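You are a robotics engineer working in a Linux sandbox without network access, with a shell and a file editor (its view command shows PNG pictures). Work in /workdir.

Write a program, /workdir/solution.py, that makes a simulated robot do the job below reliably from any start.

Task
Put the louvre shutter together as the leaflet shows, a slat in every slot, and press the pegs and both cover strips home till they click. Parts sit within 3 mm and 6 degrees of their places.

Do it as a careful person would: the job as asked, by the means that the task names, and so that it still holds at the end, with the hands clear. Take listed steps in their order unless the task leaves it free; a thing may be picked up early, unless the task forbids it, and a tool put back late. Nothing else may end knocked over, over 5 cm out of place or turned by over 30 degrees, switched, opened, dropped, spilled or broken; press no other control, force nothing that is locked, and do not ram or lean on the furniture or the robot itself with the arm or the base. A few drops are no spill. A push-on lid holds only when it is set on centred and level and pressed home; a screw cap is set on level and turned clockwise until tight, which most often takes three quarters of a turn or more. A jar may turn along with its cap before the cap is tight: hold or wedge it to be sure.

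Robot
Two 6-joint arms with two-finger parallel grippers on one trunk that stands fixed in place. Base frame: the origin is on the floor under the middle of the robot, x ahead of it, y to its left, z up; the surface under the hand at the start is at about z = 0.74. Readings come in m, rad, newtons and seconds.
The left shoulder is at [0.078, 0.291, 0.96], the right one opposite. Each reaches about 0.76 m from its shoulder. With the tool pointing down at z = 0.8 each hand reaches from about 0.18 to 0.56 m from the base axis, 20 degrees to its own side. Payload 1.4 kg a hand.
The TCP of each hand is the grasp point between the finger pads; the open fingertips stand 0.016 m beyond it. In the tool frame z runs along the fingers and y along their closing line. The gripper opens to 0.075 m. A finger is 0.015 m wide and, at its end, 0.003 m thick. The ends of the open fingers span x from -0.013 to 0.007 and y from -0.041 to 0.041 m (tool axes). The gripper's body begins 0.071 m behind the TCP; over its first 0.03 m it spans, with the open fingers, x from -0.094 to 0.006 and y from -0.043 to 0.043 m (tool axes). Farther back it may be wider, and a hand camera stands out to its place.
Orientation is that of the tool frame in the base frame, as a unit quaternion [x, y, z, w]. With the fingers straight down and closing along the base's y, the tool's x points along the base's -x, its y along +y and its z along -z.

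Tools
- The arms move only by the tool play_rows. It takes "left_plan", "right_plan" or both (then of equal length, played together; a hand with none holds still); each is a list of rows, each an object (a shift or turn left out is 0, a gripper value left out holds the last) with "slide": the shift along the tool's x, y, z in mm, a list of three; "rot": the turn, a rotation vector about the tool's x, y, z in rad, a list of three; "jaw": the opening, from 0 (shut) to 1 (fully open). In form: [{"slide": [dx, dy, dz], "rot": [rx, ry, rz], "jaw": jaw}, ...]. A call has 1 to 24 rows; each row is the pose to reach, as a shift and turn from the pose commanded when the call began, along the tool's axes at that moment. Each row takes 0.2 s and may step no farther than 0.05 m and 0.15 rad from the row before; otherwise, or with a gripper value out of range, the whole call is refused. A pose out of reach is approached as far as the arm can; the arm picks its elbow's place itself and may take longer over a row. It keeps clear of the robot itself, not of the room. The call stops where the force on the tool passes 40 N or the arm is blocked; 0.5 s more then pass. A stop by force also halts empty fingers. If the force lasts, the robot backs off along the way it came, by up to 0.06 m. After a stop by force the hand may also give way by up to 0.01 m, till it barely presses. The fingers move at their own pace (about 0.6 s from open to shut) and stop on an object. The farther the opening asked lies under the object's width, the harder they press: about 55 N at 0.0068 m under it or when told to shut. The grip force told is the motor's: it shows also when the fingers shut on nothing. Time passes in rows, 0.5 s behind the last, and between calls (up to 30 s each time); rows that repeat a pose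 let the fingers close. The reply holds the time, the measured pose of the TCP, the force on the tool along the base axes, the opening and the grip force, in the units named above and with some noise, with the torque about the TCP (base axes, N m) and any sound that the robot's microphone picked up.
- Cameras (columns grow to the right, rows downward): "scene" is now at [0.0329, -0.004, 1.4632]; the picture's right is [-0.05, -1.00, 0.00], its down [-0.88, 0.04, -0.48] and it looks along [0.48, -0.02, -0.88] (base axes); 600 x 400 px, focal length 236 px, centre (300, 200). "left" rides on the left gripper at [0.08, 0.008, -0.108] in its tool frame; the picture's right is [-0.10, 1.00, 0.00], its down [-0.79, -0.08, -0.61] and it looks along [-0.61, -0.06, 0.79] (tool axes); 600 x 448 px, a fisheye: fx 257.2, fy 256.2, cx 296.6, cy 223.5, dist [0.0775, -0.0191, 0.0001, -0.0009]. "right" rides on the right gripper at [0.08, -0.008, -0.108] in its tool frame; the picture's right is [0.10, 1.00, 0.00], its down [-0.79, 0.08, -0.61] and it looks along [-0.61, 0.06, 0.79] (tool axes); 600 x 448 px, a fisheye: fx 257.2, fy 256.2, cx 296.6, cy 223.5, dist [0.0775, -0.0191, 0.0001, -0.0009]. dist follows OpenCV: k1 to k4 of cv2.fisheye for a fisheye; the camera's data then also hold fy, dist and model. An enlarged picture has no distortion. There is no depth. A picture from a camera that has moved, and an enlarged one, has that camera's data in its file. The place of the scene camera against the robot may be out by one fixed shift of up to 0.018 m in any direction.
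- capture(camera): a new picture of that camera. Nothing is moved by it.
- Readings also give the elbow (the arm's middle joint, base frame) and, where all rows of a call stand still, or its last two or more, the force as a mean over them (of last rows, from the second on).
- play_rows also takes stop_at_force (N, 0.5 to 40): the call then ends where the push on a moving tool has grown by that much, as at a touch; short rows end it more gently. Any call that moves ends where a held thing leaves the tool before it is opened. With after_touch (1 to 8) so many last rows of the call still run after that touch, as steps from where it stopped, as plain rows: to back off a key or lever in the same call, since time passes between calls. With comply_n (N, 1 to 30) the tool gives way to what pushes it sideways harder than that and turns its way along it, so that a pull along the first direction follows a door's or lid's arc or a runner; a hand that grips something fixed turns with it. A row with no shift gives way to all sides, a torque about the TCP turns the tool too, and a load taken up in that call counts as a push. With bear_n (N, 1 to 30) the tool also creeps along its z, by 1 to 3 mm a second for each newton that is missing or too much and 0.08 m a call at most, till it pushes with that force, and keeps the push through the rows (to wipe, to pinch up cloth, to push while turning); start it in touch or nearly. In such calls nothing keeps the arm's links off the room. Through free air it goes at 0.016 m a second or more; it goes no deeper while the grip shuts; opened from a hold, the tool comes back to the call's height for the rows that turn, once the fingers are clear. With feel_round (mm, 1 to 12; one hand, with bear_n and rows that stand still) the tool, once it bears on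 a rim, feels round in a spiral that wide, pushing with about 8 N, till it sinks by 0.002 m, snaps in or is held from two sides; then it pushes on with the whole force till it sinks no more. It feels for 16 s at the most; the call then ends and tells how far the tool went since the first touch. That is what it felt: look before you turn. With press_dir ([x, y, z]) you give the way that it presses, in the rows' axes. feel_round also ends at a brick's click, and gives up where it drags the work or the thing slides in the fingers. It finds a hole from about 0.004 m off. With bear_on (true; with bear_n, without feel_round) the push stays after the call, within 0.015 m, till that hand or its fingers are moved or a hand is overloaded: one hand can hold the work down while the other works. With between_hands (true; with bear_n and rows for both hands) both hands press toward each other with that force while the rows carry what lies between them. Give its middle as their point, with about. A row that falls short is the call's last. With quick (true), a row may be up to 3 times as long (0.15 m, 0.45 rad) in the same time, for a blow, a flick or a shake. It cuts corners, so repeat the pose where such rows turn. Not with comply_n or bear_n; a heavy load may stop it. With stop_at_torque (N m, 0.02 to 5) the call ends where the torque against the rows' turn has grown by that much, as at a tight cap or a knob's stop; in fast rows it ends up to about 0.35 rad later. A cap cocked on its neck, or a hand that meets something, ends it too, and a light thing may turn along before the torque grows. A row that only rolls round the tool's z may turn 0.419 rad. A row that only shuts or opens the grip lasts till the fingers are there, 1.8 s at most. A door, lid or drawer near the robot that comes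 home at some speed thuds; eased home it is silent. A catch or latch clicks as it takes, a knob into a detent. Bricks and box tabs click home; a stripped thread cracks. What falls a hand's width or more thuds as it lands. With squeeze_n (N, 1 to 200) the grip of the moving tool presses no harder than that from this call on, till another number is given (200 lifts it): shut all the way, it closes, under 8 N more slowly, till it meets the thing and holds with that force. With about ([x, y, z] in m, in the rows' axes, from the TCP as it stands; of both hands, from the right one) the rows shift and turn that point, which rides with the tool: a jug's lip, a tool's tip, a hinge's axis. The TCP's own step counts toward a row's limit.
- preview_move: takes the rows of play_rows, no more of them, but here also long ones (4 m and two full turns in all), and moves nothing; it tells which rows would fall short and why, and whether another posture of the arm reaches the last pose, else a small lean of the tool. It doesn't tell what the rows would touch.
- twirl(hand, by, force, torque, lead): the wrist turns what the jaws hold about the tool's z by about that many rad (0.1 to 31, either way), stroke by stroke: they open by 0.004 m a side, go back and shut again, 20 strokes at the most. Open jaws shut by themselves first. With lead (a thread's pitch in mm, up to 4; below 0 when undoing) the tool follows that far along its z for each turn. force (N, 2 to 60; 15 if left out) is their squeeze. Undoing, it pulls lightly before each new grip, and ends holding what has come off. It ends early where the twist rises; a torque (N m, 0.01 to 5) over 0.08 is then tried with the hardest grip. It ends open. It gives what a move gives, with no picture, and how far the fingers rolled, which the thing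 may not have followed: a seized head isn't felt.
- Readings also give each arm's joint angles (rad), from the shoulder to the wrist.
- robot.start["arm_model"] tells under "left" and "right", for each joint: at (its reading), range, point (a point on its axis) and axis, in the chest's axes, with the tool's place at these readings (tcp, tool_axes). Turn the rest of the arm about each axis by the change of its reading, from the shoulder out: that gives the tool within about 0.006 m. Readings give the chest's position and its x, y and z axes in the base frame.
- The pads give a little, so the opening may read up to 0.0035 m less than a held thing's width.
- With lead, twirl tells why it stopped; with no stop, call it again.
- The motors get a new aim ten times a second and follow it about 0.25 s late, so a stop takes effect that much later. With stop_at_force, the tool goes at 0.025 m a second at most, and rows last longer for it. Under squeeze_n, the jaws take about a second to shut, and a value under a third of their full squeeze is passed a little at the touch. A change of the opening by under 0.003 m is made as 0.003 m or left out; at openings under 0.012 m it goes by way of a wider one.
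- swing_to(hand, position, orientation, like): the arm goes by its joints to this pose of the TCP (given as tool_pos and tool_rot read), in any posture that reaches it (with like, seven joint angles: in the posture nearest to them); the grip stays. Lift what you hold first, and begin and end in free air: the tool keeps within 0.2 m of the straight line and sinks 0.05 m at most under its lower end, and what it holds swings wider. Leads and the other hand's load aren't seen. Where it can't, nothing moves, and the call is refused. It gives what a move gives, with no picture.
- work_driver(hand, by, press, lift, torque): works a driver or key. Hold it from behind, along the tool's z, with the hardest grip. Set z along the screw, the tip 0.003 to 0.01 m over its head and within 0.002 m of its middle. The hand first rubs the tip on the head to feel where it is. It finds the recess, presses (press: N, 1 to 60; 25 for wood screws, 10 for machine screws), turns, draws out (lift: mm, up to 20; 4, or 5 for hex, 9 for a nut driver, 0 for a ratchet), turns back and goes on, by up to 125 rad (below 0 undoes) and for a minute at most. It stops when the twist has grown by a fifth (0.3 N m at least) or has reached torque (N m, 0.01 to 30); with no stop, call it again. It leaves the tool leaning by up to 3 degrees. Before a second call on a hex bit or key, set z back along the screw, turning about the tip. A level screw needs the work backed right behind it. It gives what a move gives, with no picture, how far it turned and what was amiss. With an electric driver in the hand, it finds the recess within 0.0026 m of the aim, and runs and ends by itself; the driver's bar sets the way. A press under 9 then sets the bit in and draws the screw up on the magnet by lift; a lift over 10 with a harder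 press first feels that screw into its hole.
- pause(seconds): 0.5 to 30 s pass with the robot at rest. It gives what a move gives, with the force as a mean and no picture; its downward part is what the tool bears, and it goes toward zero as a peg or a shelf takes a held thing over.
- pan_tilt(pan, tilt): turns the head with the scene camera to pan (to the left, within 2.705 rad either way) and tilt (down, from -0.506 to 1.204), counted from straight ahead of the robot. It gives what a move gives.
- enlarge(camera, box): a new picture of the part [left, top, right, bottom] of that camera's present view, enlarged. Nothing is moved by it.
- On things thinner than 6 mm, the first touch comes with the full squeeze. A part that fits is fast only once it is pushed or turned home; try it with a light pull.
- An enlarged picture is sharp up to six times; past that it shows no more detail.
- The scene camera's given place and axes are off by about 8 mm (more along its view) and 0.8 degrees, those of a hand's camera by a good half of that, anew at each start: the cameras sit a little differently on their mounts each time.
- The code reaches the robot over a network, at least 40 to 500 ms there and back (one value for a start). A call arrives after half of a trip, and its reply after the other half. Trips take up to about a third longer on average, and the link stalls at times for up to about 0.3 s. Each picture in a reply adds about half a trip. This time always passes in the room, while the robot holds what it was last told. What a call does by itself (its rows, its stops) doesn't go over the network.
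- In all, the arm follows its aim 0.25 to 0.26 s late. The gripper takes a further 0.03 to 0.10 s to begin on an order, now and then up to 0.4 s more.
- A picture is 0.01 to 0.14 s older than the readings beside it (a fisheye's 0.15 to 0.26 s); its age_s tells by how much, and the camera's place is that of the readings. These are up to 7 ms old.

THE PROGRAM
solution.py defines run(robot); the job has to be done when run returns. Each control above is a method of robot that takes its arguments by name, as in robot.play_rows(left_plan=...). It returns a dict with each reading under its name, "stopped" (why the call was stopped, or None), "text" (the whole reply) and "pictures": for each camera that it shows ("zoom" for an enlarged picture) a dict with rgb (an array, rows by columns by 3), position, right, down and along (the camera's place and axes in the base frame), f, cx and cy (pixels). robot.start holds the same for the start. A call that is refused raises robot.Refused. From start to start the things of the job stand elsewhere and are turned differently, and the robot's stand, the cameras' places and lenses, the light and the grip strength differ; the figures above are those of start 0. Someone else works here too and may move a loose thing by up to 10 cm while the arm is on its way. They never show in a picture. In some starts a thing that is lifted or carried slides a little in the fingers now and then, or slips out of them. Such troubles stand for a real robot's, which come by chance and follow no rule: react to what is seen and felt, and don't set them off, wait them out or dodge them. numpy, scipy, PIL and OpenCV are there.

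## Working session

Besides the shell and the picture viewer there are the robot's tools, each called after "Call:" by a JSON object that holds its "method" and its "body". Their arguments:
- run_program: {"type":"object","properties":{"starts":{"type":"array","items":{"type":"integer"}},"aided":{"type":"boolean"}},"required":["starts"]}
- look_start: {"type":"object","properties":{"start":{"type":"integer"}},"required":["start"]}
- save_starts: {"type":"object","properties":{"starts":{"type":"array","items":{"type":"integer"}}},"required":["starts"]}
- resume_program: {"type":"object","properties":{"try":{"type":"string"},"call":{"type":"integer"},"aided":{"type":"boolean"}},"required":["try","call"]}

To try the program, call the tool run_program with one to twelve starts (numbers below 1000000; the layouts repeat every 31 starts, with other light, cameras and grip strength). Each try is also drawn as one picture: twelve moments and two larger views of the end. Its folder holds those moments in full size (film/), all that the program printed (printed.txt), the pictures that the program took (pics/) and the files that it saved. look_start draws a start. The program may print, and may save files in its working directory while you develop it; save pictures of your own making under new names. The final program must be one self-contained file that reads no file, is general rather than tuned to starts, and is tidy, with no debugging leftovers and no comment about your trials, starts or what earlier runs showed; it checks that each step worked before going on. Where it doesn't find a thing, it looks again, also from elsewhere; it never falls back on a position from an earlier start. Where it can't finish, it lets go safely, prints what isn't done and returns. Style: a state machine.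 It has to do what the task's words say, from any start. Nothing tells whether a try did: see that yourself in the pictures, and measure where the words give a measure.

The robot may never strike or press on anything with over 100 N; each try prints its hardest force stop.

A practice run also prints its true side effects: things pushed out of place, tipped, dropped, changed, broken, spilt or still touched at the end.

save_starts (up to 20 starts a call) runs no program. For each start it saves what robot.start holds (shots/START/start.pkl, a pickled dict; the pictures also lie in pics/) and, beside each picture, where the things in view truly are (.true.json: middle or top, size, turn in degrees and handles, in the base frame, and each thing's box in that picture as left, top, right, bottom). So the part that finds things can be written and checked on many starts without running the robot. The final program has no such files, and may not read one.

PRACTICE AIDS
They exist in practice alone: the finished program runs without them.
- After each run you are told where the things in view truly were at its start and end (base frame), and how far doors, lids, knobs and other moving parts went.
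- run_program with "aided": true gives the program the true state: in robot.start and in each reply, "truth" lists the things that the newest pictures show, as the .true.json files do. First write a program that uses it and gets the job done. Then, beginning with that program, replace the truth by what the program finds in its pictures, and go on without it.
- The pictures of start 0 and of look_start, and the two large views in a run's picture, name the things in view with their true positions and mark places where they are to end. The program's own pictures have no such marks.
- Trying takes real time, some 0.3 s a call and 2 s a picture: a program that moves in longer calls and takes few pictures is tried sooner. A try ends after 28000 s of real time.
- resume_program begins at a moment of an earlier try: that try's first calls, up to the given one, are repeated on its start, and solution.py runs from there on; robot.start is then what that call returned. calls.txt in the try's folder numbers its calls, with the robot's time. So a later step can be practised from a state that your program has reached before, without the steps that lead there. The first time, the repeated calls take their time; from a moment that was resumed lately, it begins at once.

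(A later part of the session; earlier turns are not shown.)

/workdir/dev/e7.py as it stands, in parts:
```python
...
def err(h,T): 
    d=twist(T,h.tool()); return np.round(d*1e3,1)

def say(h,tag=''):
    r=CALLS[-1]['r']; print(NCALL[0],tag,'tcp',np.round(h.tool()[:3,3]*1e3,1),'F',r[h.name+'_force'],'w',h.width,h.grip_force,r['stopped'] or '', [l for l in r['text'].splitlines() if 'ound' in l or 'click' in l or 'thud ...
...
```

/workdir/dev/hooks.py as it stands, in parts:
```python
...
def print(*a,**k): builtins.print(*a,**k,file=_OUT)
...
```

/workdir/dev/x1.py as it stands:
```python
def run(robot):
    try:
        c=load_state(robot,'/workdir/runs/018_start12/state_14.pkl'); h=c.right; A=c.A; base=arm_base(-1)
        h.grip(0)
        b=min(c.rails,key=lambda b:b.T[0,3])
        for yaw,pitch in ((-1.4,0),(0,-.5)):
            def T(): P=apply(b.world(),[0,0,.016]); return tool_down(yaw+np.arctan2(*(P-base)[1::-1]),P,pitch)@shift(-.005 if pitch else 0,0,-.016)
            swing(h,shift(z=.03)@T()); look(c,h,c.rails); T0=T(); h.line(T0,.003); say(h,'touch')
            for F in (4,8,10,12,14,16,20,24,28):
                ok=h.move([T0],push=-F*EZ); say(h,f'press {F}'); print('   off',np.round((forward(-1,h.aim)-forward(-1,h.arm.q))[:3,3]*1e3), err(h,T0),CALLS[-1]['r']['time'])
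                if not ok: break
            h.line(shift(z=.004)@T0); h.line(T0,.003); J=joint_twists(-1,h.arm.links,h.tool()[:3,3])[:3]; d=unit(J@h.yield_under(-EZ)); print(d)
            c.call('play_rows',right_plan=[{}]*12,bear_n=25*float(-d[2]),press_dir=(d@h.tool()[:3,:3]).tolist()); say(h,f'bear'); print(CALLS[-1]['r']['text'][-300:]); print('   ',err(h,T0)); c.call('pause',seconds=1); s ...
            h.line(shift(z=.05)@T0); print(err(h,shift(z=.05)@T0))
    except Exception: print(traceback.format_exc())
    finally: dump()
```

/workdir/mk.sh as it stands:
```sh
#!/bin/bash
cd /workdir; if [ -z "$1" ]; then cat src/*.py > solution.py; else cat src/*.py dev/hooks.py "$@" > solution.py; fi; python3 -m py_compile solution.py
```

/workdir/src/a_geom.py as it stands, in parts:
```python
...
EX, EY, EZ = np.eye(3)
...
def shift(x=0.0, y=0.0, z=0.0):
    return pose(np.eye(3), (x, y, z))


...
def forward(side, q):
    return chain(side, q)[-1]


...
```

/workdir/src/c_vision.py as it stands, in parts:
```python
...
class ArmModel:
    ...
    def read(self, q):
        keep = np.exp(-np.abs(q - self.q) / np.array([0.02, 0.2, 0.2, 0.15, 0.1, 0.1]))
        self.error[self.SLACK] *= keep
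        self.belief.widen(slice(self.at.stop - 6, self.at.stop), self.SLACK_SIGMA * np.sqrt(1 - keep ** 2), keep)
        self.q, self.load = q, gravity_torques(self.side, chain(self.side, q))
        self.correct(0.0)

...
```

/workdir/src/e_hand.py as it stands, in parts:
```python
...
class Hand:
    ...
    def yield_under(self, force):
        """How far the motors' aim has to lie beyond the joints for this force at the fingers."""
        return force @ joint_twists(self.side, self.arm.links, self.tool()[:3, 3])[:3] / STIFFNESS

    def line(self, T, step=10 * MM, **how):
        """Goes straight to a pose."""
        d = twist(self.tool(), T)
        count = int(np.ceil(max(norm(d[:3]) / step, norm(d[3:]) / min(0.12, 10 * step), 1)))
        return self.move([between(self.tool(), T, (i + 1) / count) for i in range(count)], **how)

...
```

```bash
cd /workdir; cat runs/022_start12/out.txt | cut -c1-160
```

```text
17 rail:0.94/233/2.6 rail:0.75/70/0.2
18 touch tcp [493.5 -46.3 788.4] F [-5.2, -2.3, 1.0] w 0.0 35.6  []
19 press 4 tcp [493.  -45.1 788. ] F [-0.1, -1.0, 3.9] w 0.0 36.6  []
   off [ -7.  -3. -14.] [-0.3  1.8 -0.  -3.8 -4.6  1.3] 58.3
20 press 8 tcp [493.  -45.8 787.6] F [-0.3, -1.5, 6.9] w 0.0 35.4  []
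   off [-12.  -9. -28.] [-0.8  1.3  0.5 -1.  -6.   2.1] 59.3
21 press 10 tcp [492.8 -46.1 787.3] F [1.4, -0.4, 10.3] w 0.0 36.2  []
   off [-15. -11. -35.] [-0.9  1.   0.7 -4.  -8.7  1.7] 60.4
22 press 12 tcp [492.8 -46.5 786.9] F [-1.1, -1.1, 11.9] w 0.0 36.0  []
   off [-19. -14. -44.] [-1.2  0.7  1.1  0.1 -5.9  3. ] 61.4
23 press 14 tcp [492.4 -46.2 786.8] F [-0.1, -0.8, 13.7] w 0.0 36.2  []
   off [-21. -16. -48.] [-0.7  0.7  1.2  0.9 -7.5  1.3] 62.4
24 press 16 tcp [492.3 -46.6 786.4] F [0.0, -0.1, 14.8] w 0.0 36.1  []
   off [-23. -19. -55.] [-1.   0.3  1.6 -1.9 -6.3  0.6] 63.4
25 press 20 tcp [491.9 -46.6 785.8] F [1.5, -0.1, 19.8] w 0.0 35.8  []
   off [-31. -25. -69.] [-0.7 -0.   2.2 -0.5 -8.   1.6] 64.5
26 press 24 tcp [491.8 -47.  785.2] F [-1.0, -0.7, 23.6] w 0.0 35.7  []
   off [-38. -31. -82.] [-1.  -0.4  2.8  1.9 -7.3  0.5] 65.5
27 press 28 tcp [490.1 -47.7 783.5] F [0.4, -0.3, 27.6] w 0.0 35.5  []
   off [-41. -36. -90.] [-0.4 -2.1  4.5 13.7 -4.1  0.2] 66.5
[-0.2677 -0.3217 -0.9082]
30 bear tcp [489.7 -48.3 786.3] F [-0.2, -0.8, 18.3] w 0.0 35.9  []
les: [0.408, 1.009, 0.0, 1.117, 0.97, 1.492, 1.311]
right_elbow: [0.2832, -0.2031, 1.1007]
right joints allow a turn about the tool's z of: [0.698, -3.491]
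chest position: [-0.0002, 0.0001, 0.9598]
chest axes: [[1.0, 0.0, 0.0003], [0.0, 1.0, 0.0], [-0.0003, 0.0, 1.0]]
head pan, tilt: [-0.082, 0.998]
    [  -0.6   -2.8    1.8 -108.5   24.1   -0.5]
31 pause tcp [489.8 -48.3 786.4] F [0.1, -0.2, 17.6] w 0.0 35.7  []
[ -1.9 -22.1  50.5 -31.7   4.9   6.3]
34 rail:0.93/146/1.9 rail:0.74/128/2.3
35 touch tcp [495.  -44.2 787.9] F [-5.3, -2.2, 17.0] w 0.0 35.5  []
36 press 4 tcp [493.9 -45.4 781.5] F [-9.7, -4.4, 29.8] w 0.0 35.7  []
   off [-26. -10. -23.] [ -1.6  -0.4   8.9   2.4 -75.7  -4.9] 83.0
[37] STOP stopped in row 2 (right hand): the arm was blocked (hand on something outside); the commanded pose is now the measured one
37 press 8 tcp [498.3 -41.2 789.7] F [-0.5, 0.3, 0.4] w 0.0 35.5 stopped in row 2 (right hand): the arm was blocked (hand on something outside); the commanded p
   off [0. 0. 0.] [ -10.7    1.     4.5    0.4 -101.6   -2.9] 84.4
[-0.5833 -0.3266 -0.7437]
40 bear tcp [493.1 -43.1 786.3] F [1.2, 0.7, 12.1] w 0.0 35.8  []
, 0.0, 1.824, -0.038, 1.555, 0.021]
right_elbow: [0.2259, -0.2052, 1.1612]
right joints allow a turn about the tool's z of: [2.094, -2.094]
chest position: [-0.0001, 0.0001, 0.9599]
chest axes: [[1.0, 0.0, 0.0002], [0.0, 1.0, 0.0], [-0.0002, 0.0, 1.0]]
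head pan, tilt: [-0.082, 0.998]
stops so far: 1
    [  -4.3    2.     4.8   19.6 -205.5   -3.9]
41 pause tcp [493.  -43.2 786.2] F [0.4, -0.1, 12.4] w 0.0 35.5  []
[63.   4.4 21.2 12.1 -8.  -4.2]
```

```bash
cd /workdir; python3 - <<'E'
s=open('dev/x1.py').read()
a=s.index("            h.line(shift(z=.004)@T0); h.line(T0,.003); J="); b=s.index("            h.line(shift(z=.05)@T0)")
s=s[:a]+"            h.line(T0)\n"+s[b:]
s=s.replace("((-1.4,0),(0,-.5))","((0,-.25),(0,-.5),(-.8,-.5),(-1.4,0))").replace("(4,8,10,12,14,16,20,24,28)","(8,12,16,20,24,28,32,36)").replace("say(h,f'press {F}'); print('   off',np.round((forward(-1,h.aim)-forward(-1,h.arm.q))[:3,3]*1e3), err(h,T0),CALLS[-1]['r']['time'])","print(F,ok,CALLS[-1]['r']['right_force'],np.round(h.yield_under(-F*EZ),2),err(h,T0))")
open('dev/x1.py','w').write(s)
E
./mk.sh dev/e7.py dev/x1.py
```

```text
(no output)
```

Call:
{"method": "resume_program", "body": {"try": "018_start12", "call": 14, "aided": true}}

```text
start 12: the program ran to its end; ended at 118 s after 53 calls; force stops 0; side effects: none; picture: runs/023_start12/film.png
truly, at the start (base frame, m): slotted stile middle [0.696, -0.009, 0.756], turned -89.0 degrees; slotted stile middle [0.663, -0.354, 0.756], turned -5.0 degrees; tenoned rail middle [0.48, -0.051, 0.756], turned 130.0 degrees; tenoned rail middle [0.569, -0.2, 0.756], turned 123.0 degrees; louvre slat middle [0.359, 0.207, 0.768], turned 4.0 degrees; louvre slat middle [0.392, 0.209, 0.768], turned 4.0 degrees; louvre slat middle [0.425, 0.211, 0.768], turned 4.0 degrees; louvre slat middle [0.458, 0.214, 0.768], turned 4.0 degrees; louvre slat middle [0.491, 0.216, 0.768], turned 4.0 degrees; louvre slat middle [0.524, 0.218, 0.768], turned 4.0 degrees; louvre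 slat middle [0.557, 0.221, 0.768], turned 4.0 degrees; louvre slat middle [0.59, 0.223, 0.768], turned 4.0 degrees; louvre slat middle [0.623, 0.225, 0.768], turned 4.0 degrees; walnut peg middle [0.391, -0.184, 0.765], turned 98.0 degrees; walnut peg middle [0.395, -0.216, 0.765], turned 98.0 degrees; walnut peg middle [0.4, -0.247, 0.765], turned 98.0 degrees
truly, at the end (base frame, m): slotted stile middle [0.696, -0.009, 0.756], turned -89.0 degrees; slotted stile middle [0.663, -0.354, 0.756], turned -5.0 degrees; tenoned rail middle [0.481, -0.05, 0.756], turned 130.0 degrees; tenoned rail middle [0.569, -0.2, 0.756], turned 123.0 degrees; louvre slat middle [0.359, 0.207, 0.768], turned 4.0 degrees; louvre slat middle [0.392, 0.209, 0.768], turned 4.0 degrees; louvre slat middle [0.425, 0.211, 0.768], turned 4.0 degrees; louvre slat middle [0.458, 0.214, 0.768], turned 4.0 degrees; louvre slat middle [0.491, 0.216, 0.768], turned 4.0 degrees; louvre slat middle [0.524, 0.218, 0.768], turned 4.0 degrees; louvre slat middle [0.557, 0.221, 0.768], turned 4.0 degrees; louvre slat middle [0.59, 0.223, 0.768], turned 4.0 degrees; louvre slat middle [0.623, 0.225, 0.768], turned 4.0 degrees; walnut peg middle [0.391, -0.184, 0.765], turned 98.0 degrees; walnut peg middle [0.395, -0.216, 0.765], turned 98.0 degrees; walnut peg middle [0.4, -0.247, 0.765], turned 98.0 degrees
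```

```bash
cd /workdir; cat runs/023_start12/out.txt | cut -c1-160
```

```text
17 rail:0.84/185/5.6 rail:0.88/163/2.2
18 touch tcp [494.8 -43.9 789.2] F [-0.1, -0.5, 1.4] w 0.0 35.6  []
8 True [0.6, -0.2, 7.8] [ 0.    0.05  0.03  0.01 -0.    0.  ] [-2.4 -0.2  1.4  5.1 -2.9 -4.8]
12 True [2.6, 2.0, 13.2] [ 0.    0.07  0.04  0.02 -0.    0.  ] [-1.9  0.1  1.7  3.1 -1.7 -4.8]
16 True [0.8, -0.2, 15.6] [ 0.    0.1   0.05  0.03 -0.    0.  ] [-1.2 -0.   2.1  4.7 -1.4 -6.2]
20 True [-1.1, -1.0, 18.9] [ 0.    0.12  0.06  0.04 -0.    0.  ] [-0.5 -0.5  2.5  5.3 -3.3 -4.4]
24 True [-0.4, -0.9, 22.8] [ 0.    0.14  0.08  0.04 -0.    0.  ] [ 0.1  0.5  3.   6.5  1.8 -6.8]
28 True [-0.9, -1.1, 26.0] [ 0.    0.17  0.09  0.04 -0.    0.  ] [ 3.8  1.1  5.3  6.4 10.2 -8.1]
32 True [0.5, -0.6, 28.5] [ 0.    0.19  0.1   0.04 -0.    0.  ] [ 5.7  0.3  8.6  6.5 17.5 -7.5]
[26] STOP stopped in row 2 (right hand): the arm was blocked (hand on something outside); the commanded pose is now the measured one
36 False [0.5, 0.8, 5.9] [ 0.    0.22  0.12  0.07 -0.    0.  ] [ -2.9   0.5   1.1   4.9 -11.   -6.4]
[ 9.7  1.1 12.6  0.  33.2 -4.8]
30 rail:0.94/161/0.7 rail:0.71/141/0.9
31 touch tcp [487.7 -47.8 790.5] F [1.0, 0.1, -0.4] w 0.0 35.8  []
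8 True [0.4, 0.3, 9.7] [ 0.    0.05  0.03  0.06 -0.    0.  ] [ 4.   1.  -0.6  1.7 11.8 -3.3]
12 True [-0.3, 0.4, 11.4] [ 0.    0.07  0.04  0.09 -0.    0.  ] [ 4.8  0.9 -0.4  1.9 14.9 -2. ]
16 True [0.0, -0.4, 17.9] [ 0.    0.09  0.06  0.12 -0.    0.  ] [ 5.8  0.8 -0.2  2.  14.7 -2.9]
20 True [-0.3, -0.9, 20.8] [ 0.    0.12  0.07  0.14 -0.    0.  ] [ 8.   0.8  0.1  3.4 21.5 -3.3]
24 True [-0.9, -0.8, 24.1] [0.   0.14 0.09 0.17 0.   0.  ] [11.1 -0.3  0.5  0.9 29.5  0.3]
28 True [0.0, -0.6, 26.2] [ 0.    0.16  0.1   0.19 -0.    0.  ] [15.4  0.7  3.7  1.9 38.5 -2.2]
32 True [-0.8, 0.2, 28.0] [ 0.    0.18  0.11  0.21 -0.    0.  ] [16.2 -0.8  3.9  2.8 42.1 -1.4]
[39] STOP stopped in row 2 (right hand): the arm was blocked (hand on something outside); the commanded pose is now the measured one
36 False [-0.4, 0.2, 7.1] [ 0.    0.21  0.13  0.28  0.   -0.  ] [ 3.3  0.8 -0.3 -0.6  0.6  3.3]
[ 3.5  0.   3.4  0.3 12.6 -3.5]
43 rail:0.91/224/1.7 rail:0.71/232/0.3
44 touch tcp [487.4 -45.9 789.2] F [-0.1, 0.1, 1.0] w 0.0 35.9  []
8 True [-2.4, -2.2, 8.7] [ 0.    0.05  0.03  0.04 -0.02  0.  ] [ 2.7 -1.1  0.3  7.6  6.1 -5.1]
12 True [-0.4, 1.0, 11.4] [ 0.    0.07  0.04  0.06 -0.04  0.  ] [ 2.3 -1.8  0.6  7.6  7.5 -3. ]
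16 True [0.5, 0.5, 15.5] [ 0.    0.09  0.06  0.08 -0.05  0.  ] [ 3.1 -2.2  0.7  9.8  8.  -6.6]
20 True [-0.1, -0.1, 17.9] [ 0.    0.12  0.07  0.09 -0.06  0.  ] [ 4.  -3.4  1.1 13.7 11.3 -8.1]
24 True [0.4, -1.1, 23.2] [ 0.    0.14  0.08  0.11 -0.07  0.  ] [  7.1  -5.1   2.   19.4  17.2 -10.6]
28 True [-0.8, 0.4, 26.7] [ 0.    0.16  0.09  0.12 -0.08  0.  ] [  8.   -6.6   3.8  23.6  20.4 -12.6]
32 True [0.4, 0.0, 29.4] [ 0.    0.19  0.11  0.14 -0.1   0.  ] [ 11.   -7.2   5.8  27.4  23.8 -16.7]
[52] STOP stopped in row 2 (right hand): the arm was blocked (hand on something outside); the commanded pose is now the measured one
36 False [-0.6, 1.1, 6.2] [ 0.    0.21  0.12  0.18 -0.11  0.  ] [ 0.2 -2.   0.6  8.6 -5.5 -0.2]
[ 2.3 -0.9  4.4  2.5  7.4 -0.2]
56 rail:0.92/233/4.1 rail:0.74/67/0.5
57 touch tcp [492.  -48.3 788.8] F [-0.1, 1.1, -0.3] w 0.0 35.8  []
8 True [1.2, 0.3, 8.3] [ 0.    0.05  0.02 -0.01  0.03  0.  ] [-1.5 -1.3  0.5  3.9 -8.5 -0.8]
12 True [-1.0, -2.6, 12.6] [ 0.    0.07  0.04 -0.02  0.05  0.  ] [-1.8 -1.5  1.4  6.  -8.1 -0.2]
16 True [0.5, -0.1, 17.4] [ 0.    0.09  0.05 -0.02  0.06  0.  ] [ -1.7  -1.9   1.9   5.2 -10.1  -0.8]
20 True [0.2, -0.1, 20.1] [ 0.    0.12  0.06 -0.03  0.08  0.  ] [-1.7 -2.5  2.2  7.4 -9.6 -0.7]
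24 True [0.5, -1.0, 24.4] [ 0.    0.14  0.07 -0.04  0.1   0.  ] [-1.1 -4.4  4.  14.9 -8.1 -0.8]
28 True [0.5, -0.8, 27.9] [ 0.    0.17  0.08 -0.04  0.11  0.  ] [-1.7 -4.7  4.9 15.4 -7.7  0.5]
32 True [0.3, -0.3, 31.0] [ 0.    0.19  0.09 -0.06  0.13  0.  ] [-0.2 -6.5  9.6 26.  -6.6  0.2]
[65] STOP stopped in row 1 (right hand): the arm was blocked (hand on something outside); the commanded pose is now the measured one
36 False [2.1, 0.7, 0.9] [ 0.    0.21  0.1  -0.05  0.16  0.  ] [ 1.8 -3.9 -0.1 11.6 11.   0.1]
[ -2.6   3.8   6.5 -16.5 -15.2   2.2]
```

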